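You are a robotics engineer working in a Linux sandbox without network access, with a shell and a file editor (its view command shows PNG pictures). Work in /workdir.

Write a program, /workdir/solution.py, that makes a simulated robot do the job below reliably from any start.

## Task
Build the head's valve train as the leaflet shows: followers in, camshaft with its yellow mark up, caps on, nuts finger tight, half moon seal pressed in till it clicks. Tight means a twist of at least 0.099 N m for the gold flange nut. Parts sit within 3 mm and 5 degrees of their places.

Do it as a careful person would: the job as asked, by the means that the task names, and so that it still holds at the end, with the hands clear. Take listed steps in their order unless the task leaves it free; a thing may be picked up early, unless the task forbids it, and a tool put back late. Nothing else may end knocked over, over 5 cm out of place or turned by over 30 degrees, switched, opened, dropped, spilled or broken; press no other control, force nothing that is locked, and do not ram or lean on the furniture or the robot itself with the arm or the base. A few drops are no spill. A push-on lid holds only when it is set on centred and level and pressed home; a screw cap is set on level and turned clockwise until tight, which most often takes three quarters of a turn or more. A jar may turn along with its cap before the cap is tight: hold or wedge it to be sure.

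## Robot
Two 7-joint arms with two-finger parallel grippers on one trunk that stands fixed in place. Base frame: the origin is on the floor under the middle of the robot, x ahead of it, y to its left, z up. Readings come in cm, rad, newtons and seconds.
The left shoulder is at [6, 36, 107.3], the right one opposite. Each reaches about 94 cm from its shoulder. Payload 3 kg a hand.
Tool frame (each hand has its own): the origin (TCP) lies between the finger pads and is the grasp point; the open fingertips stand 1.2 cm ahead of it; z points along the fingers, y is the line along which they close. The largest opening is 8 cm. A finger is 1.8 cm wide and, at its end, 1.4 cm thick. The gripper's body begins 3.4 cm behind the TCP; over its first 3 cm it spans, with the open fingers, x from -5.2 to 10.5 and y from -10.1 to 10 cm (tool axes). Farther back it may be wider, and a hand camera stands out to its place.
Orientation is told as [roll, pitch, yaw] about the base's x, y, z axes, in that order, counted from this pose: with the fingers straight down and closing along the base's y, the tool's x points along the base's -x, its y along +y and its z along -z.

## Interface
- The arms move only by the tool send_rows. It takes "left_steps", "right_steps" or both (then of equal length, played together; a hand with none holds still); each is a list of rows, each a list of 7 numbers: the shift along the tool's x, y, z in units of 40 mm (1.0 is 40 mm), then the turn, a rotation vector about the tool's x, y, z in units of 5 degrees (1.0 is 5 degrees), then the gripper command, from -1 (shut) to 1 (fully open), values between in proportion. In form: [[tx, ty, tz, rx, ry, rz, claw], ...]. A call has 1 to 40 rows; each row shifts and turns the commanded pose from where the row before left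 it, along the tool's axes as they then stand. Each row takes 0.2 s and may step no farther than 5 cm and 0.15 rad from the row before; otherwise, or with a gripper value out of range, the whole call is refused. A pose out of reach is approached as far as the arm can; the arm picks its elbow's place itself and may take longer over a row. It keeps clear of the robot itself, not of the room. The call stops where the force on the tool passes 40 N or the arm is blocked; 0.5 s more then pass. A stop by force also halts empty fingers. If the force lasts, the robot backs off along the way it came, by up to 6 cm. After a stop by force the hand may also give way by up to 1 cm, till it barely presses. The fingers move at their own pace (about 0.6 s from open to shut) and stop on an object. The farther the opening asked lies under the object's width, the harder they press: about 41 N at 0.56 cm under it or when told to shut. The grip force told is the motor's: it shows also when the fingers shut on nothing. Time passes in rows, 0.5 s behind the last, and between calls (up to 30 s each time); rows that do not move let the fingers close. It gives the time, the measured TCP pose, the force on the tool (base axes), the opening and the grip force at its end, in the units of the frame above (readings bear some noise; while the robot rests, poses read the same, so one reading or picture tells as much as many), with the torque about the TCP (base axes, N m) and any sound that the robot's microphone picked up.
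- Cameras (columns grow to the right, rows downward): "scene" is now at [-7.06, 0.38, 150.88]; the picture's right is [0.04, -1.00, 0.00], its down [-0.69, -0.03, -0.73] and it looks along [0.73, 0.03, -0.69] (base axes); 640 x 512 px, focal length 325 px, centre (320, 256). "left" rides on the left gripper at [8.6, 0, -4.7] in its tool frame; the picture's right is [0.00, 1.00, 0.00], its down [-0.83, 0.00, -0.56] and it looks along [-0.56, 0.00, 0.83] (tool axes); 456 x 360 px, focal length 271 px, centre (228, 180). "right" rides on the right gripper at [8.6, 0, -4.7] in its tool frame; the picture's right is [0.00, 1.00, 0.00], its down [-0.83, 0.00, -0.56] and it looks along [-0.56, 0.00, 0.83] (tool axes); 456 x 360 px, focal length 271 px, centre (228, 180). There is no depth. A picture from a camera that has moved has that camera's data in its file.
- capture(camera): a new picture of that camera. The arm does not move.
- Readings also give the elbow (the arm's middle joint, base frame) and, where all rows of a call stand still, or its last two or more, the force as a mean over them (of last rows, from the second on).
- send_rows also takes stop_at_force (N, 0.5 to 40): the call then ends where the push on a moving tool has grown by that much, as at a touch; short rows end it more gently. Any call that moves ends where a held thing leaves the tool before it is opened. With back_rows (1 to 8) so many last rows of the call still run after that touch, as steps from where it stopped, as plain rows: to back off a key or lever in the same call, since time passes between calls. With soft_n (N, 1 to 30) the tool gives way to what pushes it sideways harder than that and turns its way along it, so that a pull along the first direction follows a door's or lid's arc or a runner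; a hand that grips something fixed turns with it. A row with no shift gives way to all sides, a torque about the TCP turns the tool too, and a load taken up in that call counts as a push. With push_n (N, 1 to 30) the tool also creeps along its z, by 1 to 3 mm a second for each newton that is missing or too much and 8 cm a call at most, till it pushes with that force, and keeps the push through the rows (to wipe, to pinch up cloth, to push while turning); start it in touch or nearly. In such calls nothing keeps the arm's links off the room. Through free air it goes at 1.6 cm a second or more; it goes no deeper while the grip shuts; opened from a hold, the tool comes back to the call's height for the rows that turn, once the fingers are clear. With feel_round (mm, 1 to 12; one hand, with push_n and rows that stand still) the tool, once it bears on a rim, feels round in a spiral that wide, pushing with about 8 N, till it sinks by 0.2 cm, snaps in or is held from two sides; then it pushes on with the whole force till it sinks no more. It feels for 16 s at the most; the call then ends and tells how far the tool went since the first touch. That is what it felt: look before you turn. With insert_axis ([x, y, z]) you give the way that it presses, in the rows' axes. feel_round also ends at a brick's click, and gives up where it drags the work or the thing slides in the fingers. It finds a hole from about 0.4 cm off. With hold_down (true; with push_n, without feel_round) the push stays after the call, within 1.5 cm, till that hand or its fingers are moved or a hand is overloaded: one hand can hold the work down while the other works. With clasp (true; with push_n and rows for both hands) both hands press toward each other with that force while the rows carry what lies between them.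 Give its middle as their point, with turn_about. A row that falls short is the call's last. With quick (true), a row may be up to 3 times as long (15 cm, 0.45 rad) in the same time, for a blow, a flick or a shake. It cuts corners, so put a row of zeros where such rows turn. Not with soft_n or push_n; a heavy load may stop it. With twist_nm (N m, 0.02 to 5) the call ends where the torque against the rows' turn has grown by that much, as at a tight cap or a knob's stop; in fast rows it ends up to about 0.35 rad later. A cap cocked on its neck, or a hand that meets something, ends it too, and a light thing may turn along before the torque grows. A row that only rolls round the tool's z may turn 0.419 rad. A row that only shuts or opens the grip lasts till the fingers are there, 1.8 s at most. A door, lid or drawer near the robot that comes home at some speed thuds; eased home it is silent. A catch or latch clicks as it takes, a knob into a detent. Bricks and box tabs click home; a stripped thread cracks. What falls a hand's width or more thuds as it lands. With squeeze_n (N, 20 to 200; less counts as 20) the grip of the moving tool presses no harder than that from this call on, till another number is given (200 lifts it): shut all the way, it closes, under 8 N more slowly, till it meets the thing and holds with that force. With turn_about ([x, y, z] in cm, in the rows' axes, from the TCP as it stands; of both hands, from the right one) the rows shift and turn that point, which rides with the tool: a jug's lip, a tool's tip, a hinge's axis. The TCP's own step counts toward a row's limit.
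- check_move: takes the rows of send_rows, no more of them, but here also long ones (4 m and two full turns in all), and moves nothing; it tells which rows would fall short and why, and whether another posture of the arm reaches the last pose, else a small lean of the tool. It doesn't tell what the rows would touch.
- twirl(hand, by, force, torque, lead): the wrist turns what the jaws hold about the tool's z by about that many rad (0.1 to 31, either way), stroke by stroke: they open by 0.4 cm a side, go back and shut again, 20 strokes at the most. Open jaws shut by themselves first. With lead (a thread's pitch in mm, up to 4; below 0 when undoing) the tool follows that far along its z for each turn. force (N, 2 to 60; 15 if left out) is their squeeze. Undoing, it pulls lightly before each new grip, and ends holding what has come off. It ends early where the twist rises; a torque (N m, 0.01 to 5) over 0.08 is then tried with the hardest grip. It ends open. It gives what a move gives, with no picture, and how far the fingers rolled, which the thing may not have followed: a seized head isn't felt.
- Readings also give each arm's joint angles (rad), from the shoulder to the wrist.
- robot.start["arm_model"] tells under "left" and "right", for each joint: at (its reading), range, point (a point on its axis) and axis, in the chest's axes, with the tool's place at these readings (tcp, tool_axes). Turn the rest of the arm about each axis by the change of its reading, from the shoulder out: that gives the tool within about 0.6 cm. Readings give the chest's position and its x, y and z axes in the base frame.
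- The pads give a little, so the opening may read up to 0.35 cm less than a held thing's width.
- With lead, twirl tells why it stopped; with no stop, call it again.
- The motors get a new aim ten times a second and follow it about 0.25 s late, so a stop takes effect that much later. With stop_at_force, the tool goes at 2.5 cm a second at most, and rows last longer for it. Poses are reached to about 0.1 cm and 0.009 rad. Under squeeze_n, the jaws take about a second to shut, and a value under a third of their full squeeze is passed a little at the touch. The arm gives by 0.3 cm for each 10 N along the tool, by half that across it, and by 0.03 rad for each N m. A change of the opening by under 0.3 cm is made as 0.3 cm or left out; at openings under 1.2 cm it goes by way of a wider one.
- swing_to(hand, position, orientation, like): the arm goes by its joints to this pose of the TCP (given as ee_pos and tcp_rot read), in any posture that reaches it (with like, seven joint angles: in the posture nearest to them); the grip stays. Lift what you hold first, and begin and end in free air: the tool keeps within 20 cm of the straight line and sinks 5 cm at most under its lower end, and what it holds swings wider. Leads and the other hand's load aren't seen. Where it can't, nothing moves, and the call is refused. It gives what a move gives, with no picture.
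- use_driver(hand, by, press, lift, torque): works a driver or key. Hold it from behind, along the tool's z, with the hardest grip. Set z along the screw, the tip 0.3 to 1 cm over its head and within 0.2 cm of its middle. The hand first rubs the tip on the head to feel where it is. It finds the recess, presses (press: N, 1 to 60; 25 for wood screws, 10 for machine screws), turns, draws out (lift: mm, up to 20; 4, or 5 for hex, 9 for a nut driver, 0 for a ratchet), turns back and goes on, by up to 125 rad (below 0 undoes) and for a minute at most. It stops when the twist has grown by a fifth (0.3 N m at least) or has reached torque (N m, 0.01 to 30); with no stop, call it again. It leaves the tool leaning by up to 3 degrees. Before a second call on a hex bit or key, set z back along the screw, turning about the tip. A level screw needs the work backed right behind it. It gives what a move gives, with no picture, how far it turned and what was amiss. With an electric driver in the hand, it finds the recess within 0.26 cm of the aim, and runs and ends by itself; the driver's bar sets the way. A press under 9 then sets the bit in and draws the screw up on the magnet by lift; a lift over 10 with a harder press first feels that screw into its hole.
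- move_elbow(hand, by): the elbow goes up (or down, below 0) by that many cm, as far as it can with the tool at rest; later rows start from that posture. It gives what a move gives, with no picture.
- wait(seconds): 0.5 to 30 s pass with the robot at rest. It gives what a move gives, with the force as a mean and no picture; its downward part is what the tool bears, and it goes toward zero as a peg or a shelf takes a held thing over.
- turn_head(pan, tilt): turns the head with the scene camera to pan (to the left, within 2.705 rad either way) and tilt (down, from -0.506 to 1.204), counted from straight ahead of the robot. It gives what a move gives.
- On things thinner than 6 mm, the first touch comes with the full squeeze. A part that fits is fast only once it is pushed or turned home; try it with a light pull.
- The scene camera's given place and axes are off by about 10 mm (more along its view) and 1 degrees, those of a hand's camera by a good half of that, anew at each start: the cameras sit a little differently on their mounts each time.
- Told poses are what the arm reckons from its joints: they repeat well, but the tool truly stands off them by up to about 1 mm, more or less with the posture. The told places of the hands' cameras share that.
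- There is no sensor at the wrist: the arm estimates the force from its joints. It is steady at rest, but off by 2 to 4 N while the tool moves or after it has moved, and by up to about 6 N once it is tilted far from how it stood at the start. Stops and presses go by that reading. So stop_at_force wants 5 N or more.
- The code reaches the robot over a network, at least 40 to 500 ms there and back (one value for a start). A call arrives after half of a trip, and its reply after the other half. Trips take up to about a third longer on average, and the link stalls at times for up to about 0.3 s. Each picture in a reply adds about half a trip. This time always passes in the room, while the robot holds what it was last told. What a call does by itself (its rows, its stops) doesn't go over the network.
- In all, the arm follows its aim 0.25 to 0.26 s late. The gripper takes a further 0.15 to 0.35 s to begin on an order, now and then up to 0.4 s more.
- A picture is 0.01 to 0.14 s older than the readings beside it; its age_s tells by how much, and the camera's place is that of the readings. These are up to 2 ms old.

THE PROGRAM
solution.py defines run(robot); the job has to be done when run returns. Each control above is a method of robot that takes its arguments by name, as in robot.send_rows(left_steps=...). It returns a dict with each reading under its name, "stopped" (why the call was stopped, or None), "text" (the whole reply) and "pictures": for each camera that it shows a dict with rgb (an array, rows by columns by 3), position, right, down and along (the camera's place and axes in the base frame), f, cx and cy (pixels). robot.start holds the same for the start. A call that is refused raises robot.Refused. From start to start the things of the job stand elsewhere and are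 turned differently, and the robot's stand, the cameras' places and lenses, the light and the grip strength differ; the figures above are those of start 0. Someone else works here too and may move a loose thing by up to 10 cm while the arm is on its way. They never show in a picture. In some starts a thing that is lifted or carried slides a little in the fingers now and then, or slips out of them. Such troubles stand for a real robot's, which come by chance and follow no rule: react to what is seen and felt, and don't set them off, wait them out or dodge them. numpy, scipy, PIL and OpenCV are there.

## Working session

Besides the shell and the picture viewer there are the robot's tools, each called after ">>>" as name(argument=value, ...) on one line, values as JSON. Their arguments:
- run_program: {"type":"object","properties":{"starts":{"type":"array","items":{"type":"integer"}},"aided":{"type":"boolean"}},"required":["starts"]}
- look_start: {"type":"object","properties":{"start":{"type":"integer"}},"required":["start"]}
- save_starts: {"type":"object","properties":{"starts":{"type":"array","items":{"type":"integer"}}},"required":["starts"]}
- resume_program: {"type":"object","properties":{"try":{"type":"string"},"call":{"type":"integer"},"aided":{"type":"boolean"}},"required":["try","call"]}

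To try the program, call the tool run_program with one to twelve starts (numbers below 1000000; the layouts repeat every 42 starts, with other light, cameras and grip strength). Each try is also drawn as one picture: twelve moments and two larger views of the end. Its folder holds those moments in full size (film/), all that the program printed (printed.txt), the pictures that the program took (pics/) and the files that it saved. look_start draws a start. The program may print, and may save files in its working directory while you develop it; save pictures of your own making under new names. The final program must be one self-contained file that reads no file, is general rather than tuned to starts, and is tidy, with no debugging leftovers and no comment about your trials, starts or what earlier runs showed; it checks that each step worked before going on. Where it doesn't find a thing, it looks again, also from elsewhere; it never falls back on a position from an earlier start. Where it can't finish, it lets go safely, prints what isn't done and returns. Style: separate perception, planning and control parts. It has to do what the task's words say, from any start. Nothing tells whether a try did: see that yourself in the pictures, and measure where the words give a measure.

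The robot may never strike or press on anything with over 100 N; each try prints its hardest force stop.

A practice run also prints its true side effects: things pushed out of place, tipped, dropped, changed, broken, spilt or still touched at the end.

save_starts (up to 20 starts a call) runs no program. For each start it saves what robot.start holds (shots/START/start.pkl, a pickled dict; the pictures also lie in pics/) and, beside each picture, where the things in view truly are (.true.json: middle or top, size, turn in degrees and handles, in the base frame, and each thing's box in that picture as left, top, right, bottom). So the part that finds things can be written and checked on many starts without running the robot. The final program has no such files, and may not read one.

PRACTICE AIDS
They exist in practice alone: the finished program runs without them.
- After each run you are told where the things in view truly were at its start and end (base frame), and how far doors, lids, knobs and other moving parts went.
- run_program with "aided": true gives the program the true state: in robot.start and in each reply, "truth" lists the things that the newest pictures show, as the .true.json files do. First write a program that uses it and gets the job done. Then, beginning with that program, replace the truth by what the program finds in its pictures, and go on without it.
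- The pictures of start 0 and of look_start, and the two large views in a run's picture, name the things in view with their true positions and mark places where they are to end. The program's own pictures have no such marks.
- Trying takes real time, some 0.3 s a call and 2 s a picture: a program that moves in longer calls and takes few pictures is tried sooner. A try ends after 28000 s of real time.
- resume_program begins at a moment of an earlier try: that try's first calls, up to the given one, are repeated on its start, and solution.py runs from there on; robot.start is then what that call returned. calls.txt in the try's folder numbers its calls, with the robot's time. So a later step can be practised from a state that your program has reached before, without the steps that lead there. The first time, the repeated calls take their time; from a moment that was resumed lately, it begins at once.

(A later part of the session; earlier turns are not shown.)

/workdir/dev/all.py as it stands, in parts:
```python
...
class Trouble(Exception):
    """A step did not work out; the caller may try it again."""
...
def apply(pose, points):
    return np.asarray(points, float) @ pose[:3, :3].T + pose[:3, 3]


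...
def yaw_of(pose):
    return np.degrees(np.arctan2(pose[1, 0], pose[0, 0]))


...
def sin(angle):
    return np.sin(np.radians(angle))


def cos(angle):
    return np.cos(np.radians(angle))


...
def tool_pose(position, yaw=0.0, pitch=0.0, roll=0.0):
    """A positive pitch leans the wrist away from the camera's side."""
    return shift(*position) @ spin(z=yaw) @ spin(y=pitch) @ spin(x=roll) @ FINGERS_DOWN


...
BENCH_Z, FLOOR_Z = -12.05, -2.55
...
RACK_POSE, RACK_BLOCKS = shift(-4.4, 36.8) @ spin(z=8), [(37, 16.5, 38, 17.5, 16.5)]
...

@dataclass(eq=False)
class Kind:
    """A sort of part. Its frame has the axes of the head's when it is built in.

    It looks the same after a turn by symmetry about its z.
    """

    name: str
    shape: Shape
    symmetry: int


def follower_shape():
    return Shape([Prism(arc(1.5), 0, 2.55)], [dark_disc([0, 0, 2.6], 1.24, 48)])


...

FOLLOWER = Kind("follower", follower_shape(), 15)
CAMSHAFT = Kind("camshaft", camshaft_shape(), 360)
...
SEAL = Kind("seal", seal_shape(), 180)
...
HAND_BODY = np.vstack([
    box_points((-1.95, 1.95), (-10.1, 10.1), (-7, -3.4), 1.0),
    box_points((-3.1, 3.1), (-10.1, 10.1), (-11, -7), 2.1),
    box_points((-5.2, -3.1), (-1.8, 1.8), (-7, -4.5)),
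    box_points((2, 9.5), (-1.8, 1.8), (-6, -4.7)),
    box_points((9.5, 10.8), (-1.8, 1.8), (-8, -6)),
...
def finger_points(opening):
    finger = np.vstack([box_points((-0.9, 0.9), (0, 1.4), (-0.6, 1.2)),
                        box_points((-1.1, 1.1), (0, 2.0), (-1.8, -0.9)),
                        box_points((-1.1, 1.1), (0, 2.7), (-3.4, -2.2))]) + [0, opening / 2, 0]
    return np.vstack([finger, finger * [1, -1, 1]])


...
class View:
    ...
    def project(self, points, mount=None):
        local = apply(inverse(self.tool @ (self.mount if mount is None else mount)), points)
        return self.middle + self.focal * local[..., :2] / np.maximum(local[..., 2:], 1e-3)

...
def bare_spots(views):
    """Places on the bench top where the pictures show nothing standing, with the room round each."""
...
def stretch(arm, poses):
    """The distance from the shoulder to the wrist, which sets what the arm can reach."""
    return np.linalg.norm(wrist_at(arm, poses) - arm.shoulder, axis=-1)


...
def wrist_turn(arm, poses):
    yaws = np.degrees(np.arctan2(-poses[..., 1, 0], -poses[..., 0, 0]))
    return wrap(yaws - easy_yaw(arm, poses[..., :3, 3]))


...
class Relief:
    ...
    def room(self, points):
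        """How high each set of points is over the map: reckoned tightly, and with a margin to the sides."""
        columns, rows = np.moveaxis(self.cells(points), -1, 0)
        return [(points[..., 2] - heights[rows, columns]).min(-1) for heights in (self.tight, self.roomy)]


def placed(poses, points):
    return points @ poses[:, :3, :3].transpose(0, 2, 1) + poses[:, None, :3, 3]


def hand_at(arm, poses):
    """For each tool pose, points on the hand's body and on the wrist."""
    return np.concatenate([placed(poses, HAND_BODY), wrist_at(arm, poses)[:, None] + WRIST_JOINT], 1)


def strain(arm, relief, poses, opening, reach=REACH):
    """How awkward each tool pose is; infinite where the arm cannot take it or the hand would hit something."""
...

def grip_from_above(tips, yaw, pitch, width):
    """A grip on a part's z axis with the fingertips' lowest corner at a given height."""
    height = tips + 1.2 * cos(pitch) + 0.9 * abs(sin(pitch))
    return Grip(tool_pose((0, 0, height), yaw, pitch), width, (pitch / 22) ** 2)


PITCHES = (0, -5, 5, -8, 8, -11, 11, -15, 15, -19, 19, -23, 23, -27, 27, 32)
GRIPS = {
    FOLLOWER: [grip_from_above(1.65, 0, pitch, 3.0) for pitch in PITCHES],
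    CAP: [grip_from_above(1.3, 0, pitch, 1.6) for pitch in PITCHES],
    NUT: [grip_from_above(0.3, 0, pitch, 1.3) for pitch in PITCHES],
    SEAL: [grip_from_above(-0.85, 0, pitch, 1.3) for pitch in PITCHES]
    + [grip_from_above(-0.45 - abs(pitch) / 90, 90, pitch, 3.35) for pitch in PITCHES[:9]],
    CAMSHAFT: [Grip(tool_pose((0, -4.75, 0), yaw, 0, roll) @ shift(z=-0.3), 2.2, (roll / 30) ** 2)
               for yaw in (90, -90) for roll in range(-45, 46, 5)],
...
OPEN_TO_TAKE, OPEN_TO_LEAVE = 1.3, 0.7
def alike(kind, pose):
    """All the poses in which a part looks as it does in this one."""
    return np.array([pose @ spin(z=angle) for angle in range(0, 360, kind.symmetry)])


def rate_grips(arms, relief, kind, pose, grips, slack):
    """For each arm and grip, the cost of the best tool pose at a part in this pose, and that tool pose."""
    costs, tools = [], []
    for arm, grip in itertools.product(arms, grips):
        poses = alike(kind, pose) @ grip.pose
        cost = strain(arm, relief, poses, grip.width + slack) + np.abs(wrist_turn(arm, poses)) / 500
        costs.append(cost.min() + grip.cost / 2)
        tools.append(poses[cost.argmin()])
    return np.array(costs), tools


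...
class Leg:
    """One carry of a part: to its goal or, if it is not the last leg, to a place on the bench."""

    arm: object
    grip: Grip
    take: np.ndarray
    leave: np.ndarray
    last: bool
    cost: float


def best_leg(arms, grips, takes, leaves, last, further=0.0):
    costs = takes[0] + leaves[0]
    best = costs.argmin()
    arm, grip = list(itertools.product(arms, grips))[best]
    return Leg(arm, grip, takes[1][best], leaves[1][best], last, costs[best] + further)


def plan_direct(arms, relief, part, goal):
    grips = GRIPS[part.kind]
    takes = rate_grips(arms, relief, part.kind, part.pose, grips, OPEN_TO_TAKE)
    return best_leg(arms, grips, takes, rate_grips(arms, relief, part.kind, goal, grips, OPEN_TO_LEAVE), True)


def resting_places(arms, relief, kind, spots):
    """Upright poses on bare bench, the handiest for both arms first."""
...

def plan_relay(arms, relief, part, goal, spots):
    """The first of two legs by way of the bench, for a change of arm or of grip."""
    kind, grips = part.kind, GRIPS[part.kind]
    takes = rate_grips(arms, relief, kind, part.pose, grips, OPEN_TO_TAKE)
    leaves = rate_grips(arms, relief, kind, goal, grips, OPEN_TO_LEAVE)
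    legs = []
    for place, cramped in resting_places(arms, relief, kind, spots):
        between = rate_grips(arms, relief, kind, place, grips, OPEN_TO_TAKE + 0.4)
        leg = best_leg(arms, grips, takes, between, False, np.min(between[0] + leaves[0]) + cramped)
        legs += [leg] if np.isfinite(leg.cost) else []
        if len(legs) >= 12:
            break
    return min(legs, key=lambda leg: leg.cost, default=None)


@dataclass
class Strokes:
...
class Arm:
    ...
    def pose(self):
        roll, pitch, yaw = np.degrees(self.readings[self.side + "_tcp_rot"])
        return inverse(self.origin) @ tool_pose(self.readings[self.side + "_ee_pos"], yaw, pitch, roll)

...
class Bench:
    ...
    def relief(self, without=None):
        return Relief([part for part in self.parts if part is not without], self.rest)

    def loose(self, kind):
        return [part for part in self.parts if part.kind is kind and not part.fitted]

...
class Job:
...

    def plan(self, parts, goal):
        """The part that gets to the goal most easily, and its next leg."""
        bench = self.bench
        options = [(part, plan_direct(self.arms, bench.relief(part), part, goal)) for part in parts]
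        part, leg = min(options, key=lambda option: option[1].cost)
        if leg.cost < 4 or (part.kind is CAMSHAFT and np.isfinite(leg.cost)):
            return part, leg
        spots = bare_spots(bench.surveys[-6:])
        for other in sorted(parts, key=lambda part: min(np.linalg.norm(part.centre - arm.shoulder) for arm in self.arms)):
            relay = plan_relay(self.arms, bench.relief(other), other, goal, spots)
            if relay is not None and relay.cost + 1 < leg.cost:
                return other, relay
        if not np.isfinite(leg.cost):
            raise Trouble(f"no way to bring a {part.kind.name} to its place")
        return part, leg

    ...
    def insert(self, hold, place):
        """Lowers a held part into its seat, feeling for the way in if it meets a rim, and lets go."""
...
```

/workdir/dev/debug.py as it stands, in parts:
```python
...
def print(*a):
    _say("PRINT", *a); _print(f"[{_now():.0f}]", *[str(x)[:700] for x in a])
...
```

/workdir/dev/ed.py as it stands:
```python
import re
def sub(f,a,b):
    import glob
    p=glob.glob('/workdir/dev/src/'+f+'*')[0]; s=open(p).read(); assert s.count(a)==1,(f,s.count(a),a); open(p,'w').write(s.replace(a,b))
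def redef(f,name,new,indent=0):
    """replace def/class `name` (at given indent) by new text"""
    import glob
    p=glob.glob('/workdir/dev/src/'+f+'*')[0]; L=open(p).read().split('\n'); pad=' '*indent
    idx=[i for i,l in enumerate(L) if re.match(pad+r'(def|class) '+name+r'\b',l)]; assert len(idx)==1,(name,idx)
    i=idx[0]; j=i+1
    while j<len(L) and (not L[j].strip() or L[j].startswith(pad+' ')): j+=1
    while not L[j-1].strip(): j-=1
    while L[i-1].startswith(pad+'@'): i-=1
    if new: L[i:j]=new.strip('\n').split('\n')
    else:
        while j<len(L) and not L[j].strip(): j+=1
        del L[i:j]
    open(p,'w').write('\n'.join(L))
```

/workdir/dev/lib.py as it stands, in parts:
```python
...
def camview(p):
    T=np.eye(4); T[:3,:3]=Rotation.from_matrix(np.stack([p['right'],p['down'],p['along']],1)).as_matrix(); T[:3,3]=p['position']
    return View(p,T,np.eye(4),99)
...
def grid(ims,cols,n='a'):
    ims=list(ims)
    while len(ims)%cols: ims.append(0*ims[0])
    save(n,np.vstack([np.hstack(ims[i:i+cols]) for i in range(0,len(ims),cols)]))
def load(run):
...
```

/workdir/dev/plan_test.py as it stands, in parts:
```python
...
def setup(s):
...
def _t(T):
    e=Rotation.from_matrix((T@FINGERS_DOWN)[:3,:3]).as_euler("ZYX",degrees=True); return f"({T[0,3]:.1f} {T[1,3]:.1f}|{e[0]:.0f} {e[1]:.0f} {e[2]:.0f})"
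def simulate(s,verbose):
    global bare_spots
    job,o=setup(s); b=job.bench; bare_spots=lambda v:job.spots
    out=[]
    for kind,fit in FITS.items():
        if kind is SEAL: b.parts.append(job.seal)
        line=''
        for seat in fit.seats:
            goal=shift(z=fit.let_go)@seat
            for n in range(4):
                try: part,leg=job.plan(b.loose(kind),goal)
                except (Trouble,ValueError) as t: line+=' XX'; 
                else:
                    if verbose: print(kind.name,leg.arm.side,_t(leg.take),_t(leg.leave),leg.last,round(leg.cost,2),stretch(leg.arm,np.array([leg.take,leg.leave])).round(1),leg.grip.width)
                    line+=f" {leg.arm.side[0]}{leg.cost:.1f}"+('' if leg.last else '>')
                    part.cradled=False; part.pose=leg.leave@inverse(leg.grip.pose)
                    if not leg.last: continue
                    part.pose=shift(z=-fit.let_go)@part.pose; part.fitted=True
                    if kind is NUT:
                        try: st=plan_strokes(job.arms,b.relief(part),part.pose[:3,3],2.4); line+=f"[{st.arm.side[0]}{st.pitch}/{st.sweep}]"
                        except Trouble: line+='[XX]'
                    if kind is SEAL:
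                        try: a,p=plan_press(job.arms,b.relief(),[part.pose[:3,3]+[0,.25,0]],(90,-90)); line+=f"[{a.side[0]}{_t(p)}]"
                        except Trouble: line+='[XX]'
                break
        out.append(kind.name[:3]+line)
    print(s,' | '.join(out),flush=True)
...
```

```bash
cd /workdir; cat > /tmp/t1.py <<'E'
exec(open('/workdir/dev/plan_test.py').read().split("if __name__")[0])
def why(job,part,kind,pose,slack):
  rel=job.bench.relief(part)
  for arm in job.arms:
    for g in GRIPS[kind]:
        poses=alike(kind,pose)@g.pose
        st=stretch(arm,poses); tr=wrist_turn(arm,poses)
        H=hand_at(arm,poses)
        br=rel.room(H[:,:len(HAND_BODY)])[0]; wr=rel.room(H[:,len(HAND_BODY):])[0]; fr=rel.room(placed(poses,finger_points(g.width+slack)))[0]
        sc=np.minimum.reduce([71-st,(152-np.abs(tr))/10,br,wr,fr,H[...,2].min(1)-BENCH_Z-1.6]); i=sc.argmax()
        if sc[i]>-4: print(arm.side,g.width,_t(poses[i]),'st',st[i].round(1),'turn',tr[i].round(),'body',br[i].round(2),'wrist',wr[i].round(2),'fing',fr[i].round(2),'low',(H[i,:,2].min()-BENCH_Z).round(1), 'OK' if sc[i]>0 else '')
if __name__=='__main__':
  for s in (6,20):
    job,o=setup(s); b=job.bench
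    print(s,[p.pose[:2,3].round(1).tolist() for p in b.loose(FOLLOWER)])
    p=max(b.loose(FOLLOWER),key=lambda p:p.pose[0,3]+p.pose[1,3]); b.parts=[q for q in b.parts if q.kind is not FOLLOWER or q is p]
    why(job,p,FOLLOWER,p.pose,1.3)
  job,o=setup(0); b=job.bench; b.parts=[job.seal]; print(job.seal.pose[:3,3],yaw_of(job.seal.pose))
  why(job,job.seal,SEAL,job.seal.pose,1.3)
E
python /tmp/t1.py
```

```text
6 [[-8.3, 26.2], [-7.8, 20.1], [-2.4, 26.8], [-1.8, 20.6], [3.6, 27.3], [4.2, 21.2]]
left 3.0 (3.6 27.3|80 -5 0) st 71.7 turn 139.0 body 2.41 wrist 18.63 fing 2.65 low 7.1 
left 3.0 (3.6 27.3|-40 5 0) st 73.1 turn 19.0 body 7.14 wrist 19.24 fing 2.65 low 7.1 
left 3.0 (3.6 27.3|110 -8 0) st 73.2 turn 169.0 body -2.33 wrist 19.19 fing 2.65 low 7.1 
left 3.0 (3.6 27.3|-40 8 0) st 74.1 turn 19.0 body 6.1 wrist 19.58 fing 2.65 low 7.1 
left 3.0 (3.6 27.3|-55 11 0) st 74.6 turn 4.0 body 5.76 wrist 19.63 fing 2.65 low 7.0 
left 3.0 (3.6 27.3|-100 15 0) st 72.2 turn -41.0 body -2.05 wrist 18.43 fing 2.65 low 6.8 
left 3.0 (3.6 27.3|-100 19 0) st 72.5 turn -41.0 body -2.36 wrist 18.21 fing 2.65 low 6.6 
left 3.0 (3.6 27.3|35 -23 0) st 67.5 turn 94.0 body -0.87 wrist 15.42 fing 2.65 low 4.7 
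left 3.0 (3.6 27.3|-145 23 0) st 67.5 turn -86.0 body -0.87 wrist 15.42 fing 2.65 low 6.2 
left 3.0 (3.6 27.3|35 -27 0) st 67.0 turn 94.0 body -3.09 wrist 14.7 fing 2.65 low 4.0 
left 3.0 (3.6 27.3|-145 27 0) st 67.0 turn -86.0 body -3.09 wrist 14.7 fing 2.65 low 5.8 
left 3.0 (3.6 27.3|-145 32 0) st 66.4 turn -86.0 body -3.61 wrist 13.77 fing 2.65 low 5.2 
20 [[-7.4, 27.0], [-7.6, 20.8], [-1.4, 26.7], [-1.6, 20.5], [4.6, 26.5], [4.4, 20.3]]
left 3.0 (4.6 26.5|13 -8 0) st 73.7 turn 79.0 body 0.39 wrist 17.48 fing 2.65 low 7.1 
left 3.0 (4.6 26.5|-167 8 0) st 73.7 turn -101.0 body 0.39 wrist 17.48 fing 2.65 low 7.1 
left 3.0 (4.6 26.5|13 -11 0) st 73.0 turn 79.0 body -1.77 wrist 16.98 fing 2.65 low 6.8 
left 3.0 (4.6 26.5|-167 11 0) st 73.0 turn -101.0 body -1.77 wrist 16.98 fing 2.65 low 7.0 
left 3.0 (4.6 26.5|13 -15 -0) st 72.1 turn 79.0 body -2.05 wrist 16.26 fing 2.65 low 6.1 
left 3.0 (4.6 26.5|-152 15 0) st 72.9 turn -86.0 body -2.05 wrist 16.73 fing 2.65 low 6.8 
left 3.0 (4.6 26.5|13 -19 -0) st 71.2 turn 79.0 body -2.36 wrist 15.47 fing 2.65 low 5.4 
left 3.0 (4.6 26.5|-152 19 0) st 72.2 turn -86.0 body -2.36 wrist 16.08 fing 2.65 low 6.6 
left 3.0 (4.6 26.5|13 -23 -0) st 70.5 turn 79.0 body -2.71 wrist 14.63 fing 2.65 low 4.7 
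left 3.0 (4.6 26.5|-167 23 0) st 70.5 turn -101.0 body -2.71 wrist 14.63 fing 2.65 low 6.2 
left 3.0 (4.6 26.5|13 -27 0) st 69.8 turn 79.0 body -3.37 wrist 13.74 fing 2.65 low 4.0 
left 3.0 (4.6 26.5|-167 27 0) st 69.8 turn -101.0 body -3.37 wrist 13.74 fing 2.65 low 5.8 
right 3.0 (4.6 26.5|28 -19 -0) st 74.8 turn -45.0 body -2.36 wrist 2.73 fing 2.65 low 5.4 
right 3.0 (4.6 26.5|-152 19 0) st 74.8 turn 135.0 body -2.36 wrist 2.73 fing 2.65 low 6.6 
right 3.0 (4.6 26.5|28 -23 -0) st 73.9 turn -45.0 body -3.09 wrist 3.92 fing 2.65 low 4.7 
right 3.0 (4.6 26.5|-152 23 0) st 73.9 turn 135.0 body -3.09 wrist 3.92 fing 2.65 low 6.2 
right 3.0 (4.6 26.5|13 -27 0) st 73.4 turn -60.0 body -3.37 wrist 3.02 fing 2.65 low 4.0 
right 3.0 (4.6 26.5|-167 27 0) st 73.4 turn 120.0 body -3.37 wrist 3.02 fing 2.65 low 5.8 
[  6.654 -27.162  -9.47 ] 88.13232116056585
right 1.3 (6.7 -27.2|88 -0 0) st 72.7 turn 38.0 body 6.33 wrist 17.63 fing 1.73 low 6.3 
right 1.3 (6.7 -27.2|88 -5 0) st 72.5 turn 38.0 body 6.22 wrist 17.55 fing 1.73 low 6.2 
right 1.3 (6.7 -27.2|-92 5 0) st 72.5 turn -142.0 body 6.22 wrist 17.55 fing 1.73 low 6.2 
right 1.3 (6.7 -27.2|88 -8 0) st 72.4 turn 38.0 body 6.14 wrist 17.45 fing 1.73 low 6.1 
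right 1.3 (6.7 -27.2|-92 8 0) st 72.4 turn -142.0 body 6.14 wrist 17.45 fing 1.73 low 6.1 
right 1.3 (6.7 -27.2|88 -11 -0) st 72.4 turn 38.0 body 5.88 wrist 17.31 fing 1.73 low 5.9 
right 1.3 (6.7 -27.2|-92 11 0) st 72.4 turn -142.0 body 6.05 wrist 17.31 fing 1.73 low 6.0 
right 1.3 (6.7 -27.2|88 -15 0) st 72.3 turn 38.0 body 5.2 wrist 17.07 fing 1.73 low 5.2 
right 1.3 (6.7 -27.2|-92 15 0) st 72.3 turn -142.0 body 5.9 wrist 17.07 fing 1.73 low 5.9 
right 1.3 (6.7 -27.2|88 -19 0) st 72.3 turn 38.0 body 4.51 wrist 16.75 fing 1.73 low 4.5 
right 1.3 (6.7 -27.2|-92 19 0) st 72.3 turn -142.0 body 5.72 wrist 16.75 fing 1.73 low 5.7 
right 1.3 (6.7 -27.2|88 -23 0) st 72.3 turn 38.0 body 3.8 wrist 16.37 fing 1.73 low 3.8 
right 1.3 (6.7 -27.2|-92 23 0) st 72.3 turn -142.0 body 5.3 wrist 16.37 fing 1.73 low 5.3 
right 1.3 (6.7 -27.2|88 -27 -0) st 72.4 turn 38.0 body 3.08 wrist 15.91 fing 1.73 low 3.1 
right 1.3 (6.7 -27.2|-92 27 0) st 72.4 turn -142.0 body 4.86 wrist 15.91 fing 1.73 low 4.9 
right 1.3 (6.7 -27.2|-92 32 0) st 72.5 turn -142.0 body 4.29 wrist 15.25 fing 1.73 low 4.3 
right 3.35 (6.7 -27.2|178 0 0) st 72.6 turn 128.0 body 2.28 wrist 18.03 fing 2.13 low 6.7 
right 3.35 (6.7 -27.2|-2 -5 0) st 71.0 turn -52.0 body 2.67 wrist 17.21 fing 2.07 low 6.6 
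right 3.35 (6.7 -27.2|178 5 0) st 71.0 turn 128.0 body 2.67 wrist 17.21 fing 2.07 low 6.6 
right 3.35 (6.7 -27.2|-2 -8 0) st 70.1 turn -52.0 body 6.45 wrist 16.64 fing 2.04 low 6.5 OK
right 3.35 (6.7 -27.2|178 8 0) st 70.1 turn 128.0 body 6.45 wrist 16.64 fing 2.04 low 6.5 OK
right 3.35 (6.7 -27.2|-2 -11 0) st 69.3 turn -52.0 body 6.16 wrist 16.02 fing 2.01 low 6.2 OK
right 3.35 (6.7 -27.2|178 11 0) st 69.3 turn 128.0 body 6.32 wrist 16.02 fing 2.01 low 6.3 OK
right 3.35 (6.7 -27.2|-2 -15 0) st 68.2 turn -52.0 body 5.44 wrist 15.1 fing 1.96 low 5.4 OK
right 3.35 (6.7 -27.2|178 15 0) st 68.2 turn 128.0 body 6.13 wrist 15.1 fing 1.96 low 6.1 OK
```

```bash
cd /workdir; cat > /tmp/t3.py <<'E'
exec(open('/workdir/dev/plan_test.py').read().split("if __name__")[0])
ims=[]
for s in (20,16):
    job,o=setup(s); st=pickle.load(open(f'/workdir/shots/{s}/start.pkl','rb'))
    v=camview(st['pictures']['scene']); im=v.rgb.astype(np.uint8).copy(); k=2
    im=cv2.resize(im,None,fx=k,fy=k,interpolation=cv2.INTER_CUBIC)
    for z in (16.5,):
        P=apply(o@RACK_POSE,[[0,0,z],[74,0,z],[74,33,z],[0,33,z]])
        cv2.polylines(im,[np.round((v.project(P)+.5)*k).astype(np.int32)],True,(255,0,0),1)
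    P=apply(o@RACK_POSE,[[0,0,16.5],[0,0,-84]]); cv2.polylines(im,[np.round((v.project(P)+.5)*k).astype(np.int32)],False,(255,0,0),1)
    c=np.round((v.project(apply(o@RACK_POSE,[[0,0,0]]))[0])*k).astype(int)
    x0=max(0,c[0]-380); ims.append(im[150:850,x0:x0+680])
grid(ims,2)
E
python /tmp/t3.py
```

```text
(no output)
```

View /workdir/view/a.png

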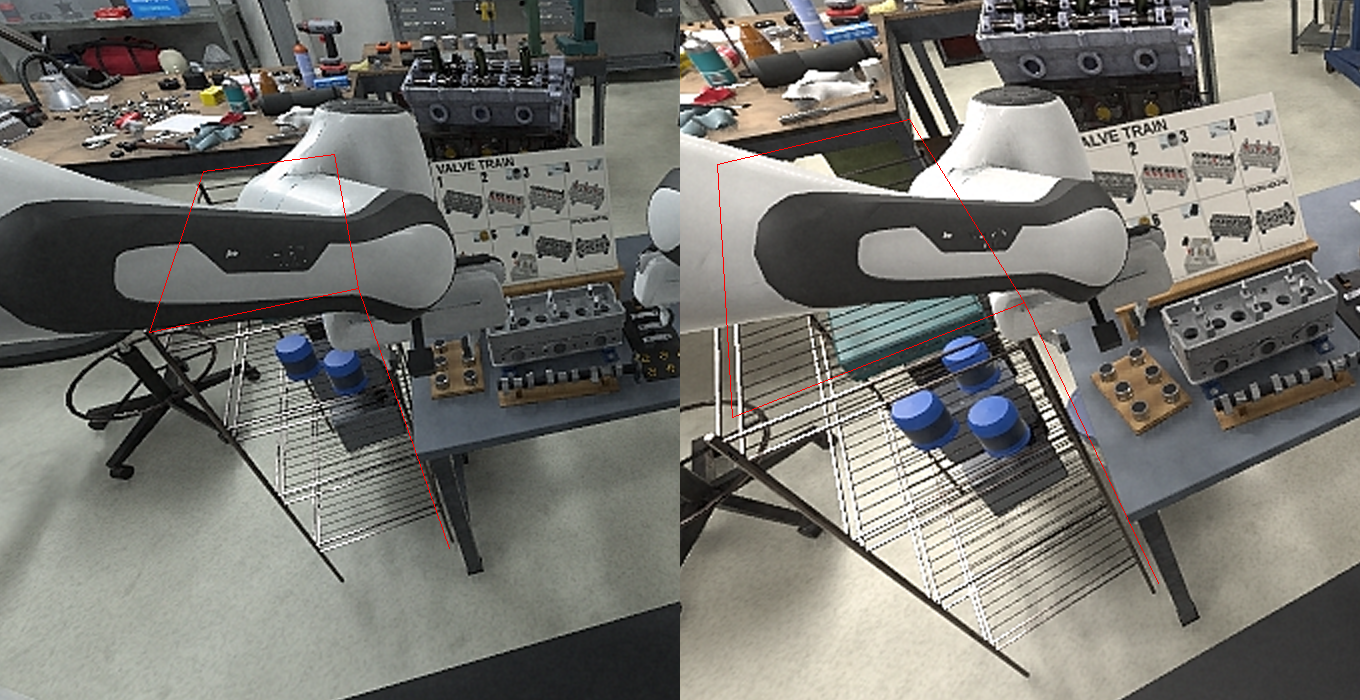

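```bash
cd /workdir; python - <<'E'
import sys; sys.path.insert(0,'/workdir/dev')
from ed import *
redef('e_','Grip','''
@dataclass(eq=False)
class Grip:
    """The tool's pose in a part's frame, and the part's width between the pads.

    A grip that is not square reaches farther, but is only good for shifting a part on the bench.
    """

    pose: np.ndarray
    width: float
    cost: float
    square: bool = True
''')
redef('e_','grip_from_above','''
def grip_from_above(tips, yaw, pitch, width, roll=0):
    """A grip on a part's z axis with the fingertips' lowest corner at a given height."""
    height = tips + 1.2 * cos(pitch) + 0.9 * abs(sin(pitch))
    return Grip(tool_pose((0, 0, height), yaw, pitch, roll), width, (pitch / 22) ** 2 + abs(roll) / 2, roll == 0)
''')
sub('e_','''GRIPS = {
    FOLLOWER: [grip_from_above(1.65, 0, pitch, 3.0) for pitch in PITCHES],''','''SLANTS = list(itertools.product((0, -8, 8, -15, 15), (-4, 4, -8, 8, -12, 12)))
GRIPS = {
    FOLLOWER: [grip_from_above(1.65, 0, pitch, 3.0) for pitch in PITCHES]
    + [grip_from_above(1.35, 0, pitch, 3.0, roll) for pitch, roll in SLANTS],''')
sub('e_','''    SEAL: [grip_from_above(-0.85, 0, pitch, 1.3) for pitch in PITCHES]
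''','''    SEAL: [grip_from_above(-0.85, 0, pitch, 1.3) for pitch in PITCHES]
    + [grip_from_above(-0.85, 0, pitch, 1.3, roll) for pitch, roll in SLANTS]
''')
redef('e_','rate_grips','''
def rate_grips(choices, relief, kind, pose, slack):
    """For each pair of arm and grip that can have a part in this pose: the cost, and the tool's pose."""
    rated, poses = {}, alike(kind, pose)
    for arm, grip in choices:
        tools = poses @ grip.pose
        costs = strain(arm, relief, tools, grip.width + slack) + np.abs(wrist_turn(arm, tools)) / 500
        if np.isfinite(costs.min()):
            rated[arm, grip] = costs.min() + grip.cost / 2, tools[costs.argmin()]
    return rated
''')
redef('e_','best_leg','''
def legs_between(takes, leaves, last, further=0.0):
    return [Leg(*choice, takes[choice][1], leaves[choice][1], last, takes[choice][0] + leaves[choice][0] + further)
            for choice in takes if choice in leaves]


def cheapest(legs):
    return min(legs, key=lambda leg: leg.cost, default=None)


def rate_goal(arms, relief, kind, goal):
    square = [grip for grip in GRIPS[kind] if grip.square]
    return rate_grips(itertools.product(arms, square), relief, kind, goal, OPEN_TO_LEAVE)
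''')
redef('e_','plan_direct','''
def plan_direct(arms, relief, part, goal):
    """The best way to carry a part to its goal in one leg, or None."""
    leaves = rate_goal(arms, relief, part.kind, goal)
    return cheapest(legs_between(rate_grips(leaves, relief, part.kind, part.pose, OPEN_TO_TAKE), leaves, True))
''')
redef('e_','plan_relay','''
def plan_relay(arms, relief, part, goal, spots):
    """The first of two legs by way of the bench, for a change of arm or of grip, or None."""
    kind = part.kind
    takes = rate_grips(itertools.product(arms, GRIPS[kind]), relief, kind, part.pose, OPEN_TO_TAKE)
    takes = dict(sorted(takes.items(), key=lambda item: item[1][0])[:12])
    leaves = rate_goal(arms, relief, kind, goal)
    legs = []
    for place, cramped in resting_places(arms, relief, kind, spots):
        onward = cheapest(legs_between(rate_grips(leaves, relief, kind, place, OPEN_TO_TAKE + 0.4), leaves, True))
        if onward is not None:
            legs += legs_between(takes, rate_grips(takes, relief, kind, place, OPEN_TO_TAKE), False, onward.cost + cramped)
        if len(legs) > 100:
            break
    return cheapest(legs)
''')
sub('e_','''    arm: object
    grip: Grip
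    take''','''    arm: object
    grip: Grip
    take''')
sub('b_','FOLLOWER = Kind("follower", follower_shape(), 15)','FOLLOWER = Kind("follower", follower_shape(), 10)')
redef('g_','plan','''
    def plan(self, parts, goal):
        """The part that gets to the goal most easily, and its next leg."""
        bench = self.bench
        options = [(part, plan_direct(self.arms, bench.relief(part), part, goal)) for part in parts]
        if not any(leg and (leg.cost < 4 or part.kind is CAMSHAFT) for part, leg in options):
            spots = bare_spots(bench.surveys[-6:])
            options += [(part, plan_relay(self.arms, bench.relief(part), part, goal, spots)) for part in parts]
        options = [(part, leg) for part, leg in options if leg]
        if not options:
            raise Trouble(f"no way to bring a {parts[0].kind.name} to its place")
        return min(options, key=lambda option: option[1].cost + (0 if option[1].last else 1))
''',4)
sub('g_','''            if not np.isfinite(leg.cost):
                break
            self.grasp''','''            if leg is None:
                break
            self.grasp''')
E
sed -i 's/line+=f" {leg.arm.side\[0\]}{leg.cost:.1f}"/line+=f" {leg.arm.side[0]}{leg.cost:.1f}"+("" if leg.grip.square else "~")/' dev/plan_test.py
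time (python dev/plan_test.py $(seq 0 20) > /tmp/p1 & python dev/plan_test.py $(seq 21 41) > /tmp/p2; wait); cat /tmp/p1 /tmp/p2 | sed 's/| nut[^|]*|/|/' | cut -c1-170; grep -h -o "nut[^|]*XX[^|]*" /tmp/p1 /tmp/p2
```

```text
0 fol r0.7 l0.9> r0.4 l1.2> r0.7 l1.1 l0.8 l0.3 | cam r1.4 | cap r0.5 r2.4 r0.2 | sea r5.9~> l0.1[l(-0.0 15.3|-90 -0 0)]
1 fol r0.4 l0.6> r0.5 l0.8> r0.7 l1.1 l0.8 l0.3 | cam l1.7 | cap r0.5 r2.3 r0.2 | sea r3.5~> l0.1[l(-0.0 15.3|-90 -0 0)]
2 fol l0.1> r0.1 l0.4> r0.4 l0.7> r0.7 l1.2 l1.0 l0.4 | cam r0.3 | cap r0.5 r2.3 r0.2 | sea r8.0~> l0.2[l(-0.0 15.3|-90 -0 0)]
3 fol r0.7 l0.6> r0.4 l0.9> r0.7 l1.1 l1.5 l0.9 | cam r0.3 | cap r0.5 r2.4 r0.3 | sea r6.6~> l0.1[l(-0.0 15.3|-90 -0 0)]
4 fol r1.4 l0.4> r0.4 l0.7> r0.7 l1.1 l0.9 l0.4 | cam r0.3 | cap r0.5 r2.4 r0.3 | sea r5.8~> l0.1[l(-0.0 15.3|-90 -0 0)]
5 fol r0.4 l1.0> r0.4 l1.4> r0.7 l1.1 l0.8 l0.3 | cam r0.3 | cap r0.5 r2.4 r0.2 | sea r2.8> l0.1[l(-0.0 15.3|-90 -0 0)]
6 fol r0.7 r2.2 l0.4> r0.1 l1.2> r0.3 l2.2> r0.4 l6.7~> l1.1 | cam r0.3 | cap r0.2 r0.5 r0.2 | sea r8.6~> l0.5[XX]
7 fol l1.4> r0.8 l0.8 l0.7 l0.2 l0.4 l0.3 | cam r1.4 | cap l2.4 r3.3> l2.1 r0.5 | sea r4.5~> l0.2[l(-0.0 15.3|-90 -0 0)]
8 fol r1.2 l0.4> r0.4 l0.7> r0.7 l1.8 l1.7 l0.8 | cam l1.4 | cap r0.5 r2.4 r0.5 | sea XX
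9 fol r1.9 l0.4> r0.4 l0.8> r0.7 l1.2 l1.5 l1.1 | cam r1.5 | cap r0.5 r2.4 r0.2 | sea r8.0~> l0.1[l(-0.0 15.3|-90 -0 0)]
10 fol l0.1> r0.1 l0.4> r0.4 l0.8> r0.7 l1.1 l1.7 l0.5 | cam r0.3 | cap r0.5 r2.4 r0.2 | sea r7.6~> l0.2[l(-0.0 15.3|-90 -0 0)]
11 fol r0.1 r0.5 r2.0 l0.3> r0.3 l0.5> r0.4 l1.9 | cam r0.9 | cap r0.2 r0.5 r0.4 | sea XX
12 fol r0.3 l0.6> r0.5 l0.8> r0.7 l1.1 l0.8 l0.3 | cam l1.7 | cap r0.5 r2.3 r0.7 | sea XX
13 fol r0.6 l0.9> r0.4 l1.2> r0.7 l1.1 l0.8 l0.3 | cam r1.1 | cap r0.5 r2.4 r0.2 | sea r8.6~> l0.1[l(-0.0 15.3|-90 -0 0)]
14 fol r0.7 l0.2> r0.1 l0.7> r0.1 l1.2> r0.3 l1.8> r0.4 XX | cam r0.3 | cap r0.2 r0.5 r0.2 | sea r5.9~> l0.5[XX]
15 fol r0.1 r1.7 r2.3 l1.1 l0.8 l1.3 | cam r0.2 | cap r0.5 r2.4 r0.2 | sea r3.9> l1.6[l(-0.0 15.3|-90 -0 0)]
16 fol r0.2 r0.2 r0.4 r1.2 r1.2 l2.1 | cam r1.6 | cap r0.2 r0.2 r0.2 | sea r0.5> r0.2[r(-0.0 15.3|90 -0 0)]
17 fol l0.2> r0.1 l0.4> r0.4 l0.7> r0.7 l1.1 l1.7 l0.4 | cam r0.3 | cap r0.5 r2.3 r0.2 | sea r3.0~> l0.1[l(-0.0 15.3|-90 -0 0)]
18 fol r0.3 XX XX l1.1 l0.7 l0.2 | cam r0.3 | cap r0.5 r2.4 r0.2 | sea XX
19 fol r0.7 l0.4> r0.4 l0.7> r0.7 l1.8 l1.5 l1.3 | cam r1.1 | cap r0.5 r2.3 r0.2 | sea r3.5~> l0.1[l(-0.0 15.3|-90 -0 0)]
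20 fol r0.1 r0.6 l0.8> r0.1 l1.3> r0.1 XX XX | cam r1.5 | cap r0.2 r0.2 r0.2 | sea XX
21 fol r0.3 l0.7> r0.6 l0.9> r0.7 l1.1 l0.8 l0.3 | cam l1.4 | cap r0.5 r2.4 r0.5 | sea XX
22 fol r0.3 l1.8> r0.8 l1.8> r0.8 l1.2 l1.0 l0.6 | cam r1.1 | cap r0.5 r2.4 r0.2 | sea XX
23 fol r0.6 l0.9> r0.5 l1.1> r0.7 l1.1 l0.8 l0.3 | cam r1.4 | cap r0.5 r2.3 r0.5 | sea XX
24 fol r1.7 l0.4> r0.4 l0.8> r0.7 l1.1 l1.5 l1.1 | cam r0.3 | cap r0.5 r2.1 r0.2 | sea r1.1> l0.1[l(-0.0 15.3|-90 -0 0)]
25 fol r1.6 l0.4> r0.4 l0.8> r0.7 l1.3 l1.5 l0.9 | cam r0.3 | cap r0.5 r2.4 r0.3 | sea r5.2~> l0.2[l(-0.0 15.3|-90 -0 0)]
26 fol r0.9 l0.4> r0.4 l0.7> r0.7 l1.1 l1.7 l0.6 | cam l2.2 | cap r0.5 r2.4 r1.4 | sea XX
27 fol r0.2 l1.8> r0.8 l1.8> r0.8 l1.1 l0.8 l0.3 | cam r0.8 | cap r0.5 r2.4 r0.2 | sea XX
28 fol r0.3 r0.5 l0.1> r0.1 l0.9> r0.3 l1.3> r0.4 l1.1 | cam r1.5 | cap r0.2 r0.5 r0.2 | sea r8.0~> l0.6[XX]
29 fol r0.4 l0.6> r0.4 l0.9> r0.7 l1.1 l0.8 l0.3 | cam r0.3 | cap r0.5 r2.4 r0.2 | sea r2.3> l0.1[l(-0.0 15.3|-90 -0 0)]
30 fol r2.1 l0.4> r0.4 l0.7> r0.7 l1.2 l1.0 l0.4 | cam r0.8 | cap r0.5 r2.4 r0.2 | sea r3.2~> l0.1[l(-0.0 15.3|-90 -0 0)]
31 fol r0.6 l0.7> r0.4 l1.0> r0.7 l1.2 l1.5 l0.8 | cam r0.3 | cap r0.5 r2.4 r0.2 | sea r8.6~> l0.1[l(-0.0 15.3|-90 -0 0)]
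32 fol r0.3 l1.6> r1.0 l1.2> r0.7 l1.1 l0.8 l0.3 | cam r0.3 | cap r0.5 r2.4 r0.2 | sea r2.6> l0.1[l(-0.0 15.3|-90 -0 0)]
33 fol r0.5 l0.6> r0.4 l1.0> r0.7 l1.1 l1.5 l0.3 | cam r0.3 | cap r0.5 r2.4 r0.2 | sea r8.4~> l0.1[l(-0.0 15.3|-90 -0 0)]
34 fol r0.2 l1.7> r0.9 l1.5> r0.7 l1.1 l0.8 l0.3 | cam r0.8 | cap r0.5 r2.4 r0.2 | sea r6.1~> l0.1[l(-0.0 15.3|-90 -0 0)]
35 fol r0.1 r1.4> r0.4 r1.8> r0.7 l1.1 l0.8 l0.8 | cam l1.4 | cap r0.5 r2.4 r0.2 | sea XX
36 fol r0.4 l1.5> r0.6 l1.4> r0.7 l1.1 l0.8 l1.6 | cam r0.3 | cap r0.5 r2.4 r0.2 | sea r9.5~> l0.2[l(-0.0 15.3|-90 -0 0)]
37 fol r0.6 l2.3> r1.3 l1.7> r0.7 l1.1 l0.8 l0.3 | cam r0.3 | cap r0.5 r2.4 r0.2 | sea XX
38 fol r0.2 l1.0> r0.4 l1.3> r0.8 l1.1 l0.8 l1.3 | cam l1.7 | cap r0.5 r2.4 r0.2 | sea r7.0~> l0.1[l(-0.0 15.3|-90 -0 0)]
39 fol r0.1 r1.4> r0.4 l1.9> r0.8 l1.1 l0.8 l0.2 | cam r1.4 | cap r0.5 r2.4 r0.2 | sea XX
40 fol r0.1 r0.4 r1.1 l0.3> r0.3 l1.0> r0.4 l1.1 | cam r0.9 | cap r0.2 r0.5 r0.2 | sea r5.9~> l0.6[XX]
41 fol r0.3 r0.6 l0.2> r0.1 l0.6> r0.3 l0.8> r0.4 l2.0 | cam r0.4 | cap r0.2 r0.5 r0.2 | sea r3.2~> l0.5[XX]
real	4m56.860s
user	9m26.153s
sys	0m2.397s
```

```bash
cd /workdir; cat > /tmp/t4.py <<'E'
exec(open('/workdir/dev/plan_test.py').read().split("if __name__")[0])
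for s in range(42):
    job,o=setup(s); b=job.bench; p=job.seal
    a=job.arms[1]; d=p.centre-a.shoulder
    f=np.array([q.pose[:2,3] for q in b.loose(FOLLOWER)]); far=f[np.argmax(f[:,0]+0.3*f[:,1])]
    print(s,'seal',p.pose[:2,3].round(1),'yaw',round(yaw_of(p.pose)),'dist',np.hypot(*d[:2]).round(1),'dir',np.degrees(np.arctan2(d[1],d[0])).round(),'| far fol',far.round(1),'cam',b.rest[:2,3].round(1),round(yaw_of(b.rest)))
E
python /tmp/t4.py
```

```text
0 seal [  6.7 -27.2] yaw 88 dist 80.6 dir 6.0 | far fol [-2.4 27.4] cam [-15.    1.4] 0
1 seal [  5.9 -25.8] yaw 94 dist 80.0 dir 7.0 | far fol [-4.7 28.1] cam [-14.8   2.2] 2
2 seal [  8.4 -26.8] yaw 92 dist 82.3 dir 6.0 | far fol [ 1.1 29.1] cam [-16.8   2.3] 0
3 seal [  7.1 -24.3] yaw 91 dist 81.3 dir 8.0 | far fol [-1.8 26.5] cam [-15.8   1.6] -9
4 seal [  6.4 -24.3] yaw 93 dist 80.7 dir 8.0 | far fol [-1.5 29.4] cam [-17.6   2.2] -1
5 seal [  8.  -27.2] yaw 86 dist 81.9 dir 5.0 | far fol [-4.3 28.6] cam [-16.1   1.1] -4
6 seal [  8.4 -25.1] yaw 92 dist 82.0 dir -0.0 | far fol [ 3.6 27.3] cam [-17.9   0.8] 1
7 seal [  5.1 -26.3] yaw 89 dist 80.8 dir 13.0 | far fol [-3.2 27.6] cam [-15.5  -0.2] 3
8 seal [  8.8 -24.2] yaw 94 dist 83.1 dir 7.0 | far fol [-0.4 26.9] cam [-15.3   1.1] 1
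9 seal [  7.9 -25.5] yaw 91 dist 81.9 dir 7.0 | far fol [ 0.3 27.1] cam [-15.9   1.5] 8
10 seal [  7.8 -27.1] yaw 90 dist 81.7 dir 6.0 | far fol [ 3.1 29.1] cam [-17.    2.3] -5
11 seal [ 10.4 -25.5] yaw 93 dist 84.0 dir -0.0 | far fol [-0.3 25.5] cam [-16.6  -0.2] 4
12 seal [ 10.7 -25.1] yaw 95 dist 84.8 dir 7.0 | far fol [-5.2 27.5] cam [-15.1   2. ] 6
13 seal [  8. -26.] yaw 86 dist 82.1 dir 6.0 | far fol [-3.  27.5] cam [-15.2   1.1] -4
14 seal [  7.7 -25.9] yaw 89 dist 81.2 dir -1.0 | far fol [ 4.4 25.3] cam [-17.8  -0.4] -1
15 seal [  6.3 -27.6] yaw 86 dist 80.2 dir 5.0 | far fol [-6.3 25.7] cam [-18.1  -0.1] -2
16 seal [  7.7 -25.9] yaw 89 dist 71.1 dir -21.0 | far fol [ 5. 28.] cam [-14.9  -0. ] -5
17 seal [  5.5 -25.9] yaw 93 dist 79.6 dir 7.0 | far fol [ 3.2 28.8] cam [-17.    0.2] 6
18 seal [  5.9 -26.4] yaw 86 dist 80.0 dir 6.0 | far fol [-3.9 26.7] cam [-16.7   0.6] 3
19 seal [  5.7 -25.1] yaw 95 dist 79.9 dir 7.0 | far fol [-1.4 25.9] cam [-15.6   1.2] -2
20 seal [  9.3 -24.9] yaw 88 dist 83.5 dir -7.0 | far fol [ 4.6 26.5] cam [-14.7   1.6] -5
21 seal [ 10.3 -24.7] yaw 92 dist 84.4 dir 7.0 | far fol [-4.7 27.7] cam [-16.1   1. ] 8
22 seal [  7.6 -26.9] yaw 89 dist 81.5 dir 6.0 | far fol [-4.4 26.9] cam [-15.7  -0.2] 3
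23 seal [  8.8 -24.5] yaw 94 dist 83.0 dir 7.0 | far fol [-2.7 27.3] cam [-15.2   2.6] 1
24 seal [  5.5 -27.8] yaw 90 dist 79.3 dir 5.0 | far fol [-0.  27.7] cam [-18.    1.9] 1
25 seal [  6.3 -24.6] yaw 91 dist 80.5 dir 7.0 | far fol [ 0.2 26.3] cam [-16.9   1.2] 0
26 seal [  9. -23.] yaw 90 dist 83.4 dir 8.0 | far fol [-1.2 27. ] cam [-14.1   2.4] 1
27 seal [  7.6 -27. ] yaw 84 dist 81.5 dir 6.0 | far fol [-4.6 27.3] cam [-16.4   2.1] 5
28 seal [  8.  -26.2] yaw 91 dist 81.5 dir -1.0 | far fol [ 0.8 26.8] cam [-15.4   0.7] 1
29 seal [  8.1 -27.2] yaw 87 dist 82.0 dir 5.0 | far fol [-4.8 27.7] cam [-17.4  -0.4] 2
30 seal [  5.1 -24.3] yaw 90 dist 79.3 dir 8.0 | far fol [-0.4 29.3] cam [-16.2   2. ] 4
31 seal [  8.5 -27. ] yaw 91 dist 82.4 dir 6.0 | far fol [-2.5 26.6] cam [-17.  -0.] -3
32 seal [  8.6 -27.4] yaw 89 dist 82.4 dir 5.0 | far fol [-4.8 27.5] cam [-17.7   2.4] 3
33 seal [  8.2 -26.5] yaw 91 dist 82.1 dir 6.0 | far fol [-3.2 27.8] cam [-16.4   1.2] -1
34 seal [  6.9 -26.4] yaw 91 dist 80.9 dir 6.0 | far fol [-5.9 28.8] cam [-16.6   1.5] 6
35 seal [  8.3 -26.3] yaw 91 dist 82.3 dir 6.0 | far fol [-6.6 26.4] cam [-15.2   0.9] -2
36 seal [  8.  -26.6] yaw 89 dist 81.9 dir 6.0 | far fol [-2.8 25.6] cam [-16.6   0.7] 2
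37 seal [  6.2 -25.9] yaw 89 dist 80.2 dir 6.0 | far fol [-3.1 28. ] cam [-17.1   2.5] 0
38 seal [  8.  -26.5] yaw 85 dist 82.0 dir 6.0 | far fol [-5.  25.9] cam [-14.4   1.1] -1
39 seal [  6.  -25.7] yaw 89 dist 80.0 dir 7.0 | far fol [-6.7 27.9] cam [-15.    0.8] 0
40 seal [  7.7 -26.6] yaw 87 dist 81.3 dir -1.0 | far fol [-1.2 26.8] cam [-16.8   1.4] 6
41 seal [  5.8 -26.4] yaw 88 dist 79.4 dir -1.0 | far fol [ 1.  27.9] cam [-16.8   0.3] -2
```

```bash
cd /workdir; cat > /tmp/t5.py <<'E'
exec(open('/workdir/dev/plan_test.py').read().split("if __name__")[0])
ims=[]
for s in (18,39,12,22):
    job,o=setup(s); st=pickle.load(open(f'/workdir/shots/{s}/start.pkl','rb'))
    v=camview(st['pictures']['scene'])
    col,pts,sh=v.plan(apply(o,[-5,0,BENCH_Z]),42,8)
    im=(255*(np.clip(col,0,255)/255)**.8).astype(np.uint8)
    im=np.ascontiguousarray(im.transpose(1,0,2)[::-1,::-1][130:560])
    ims.append(im)
grid(ims,2)
E
python /tmp/t5.py
```

```text
(no output)
```

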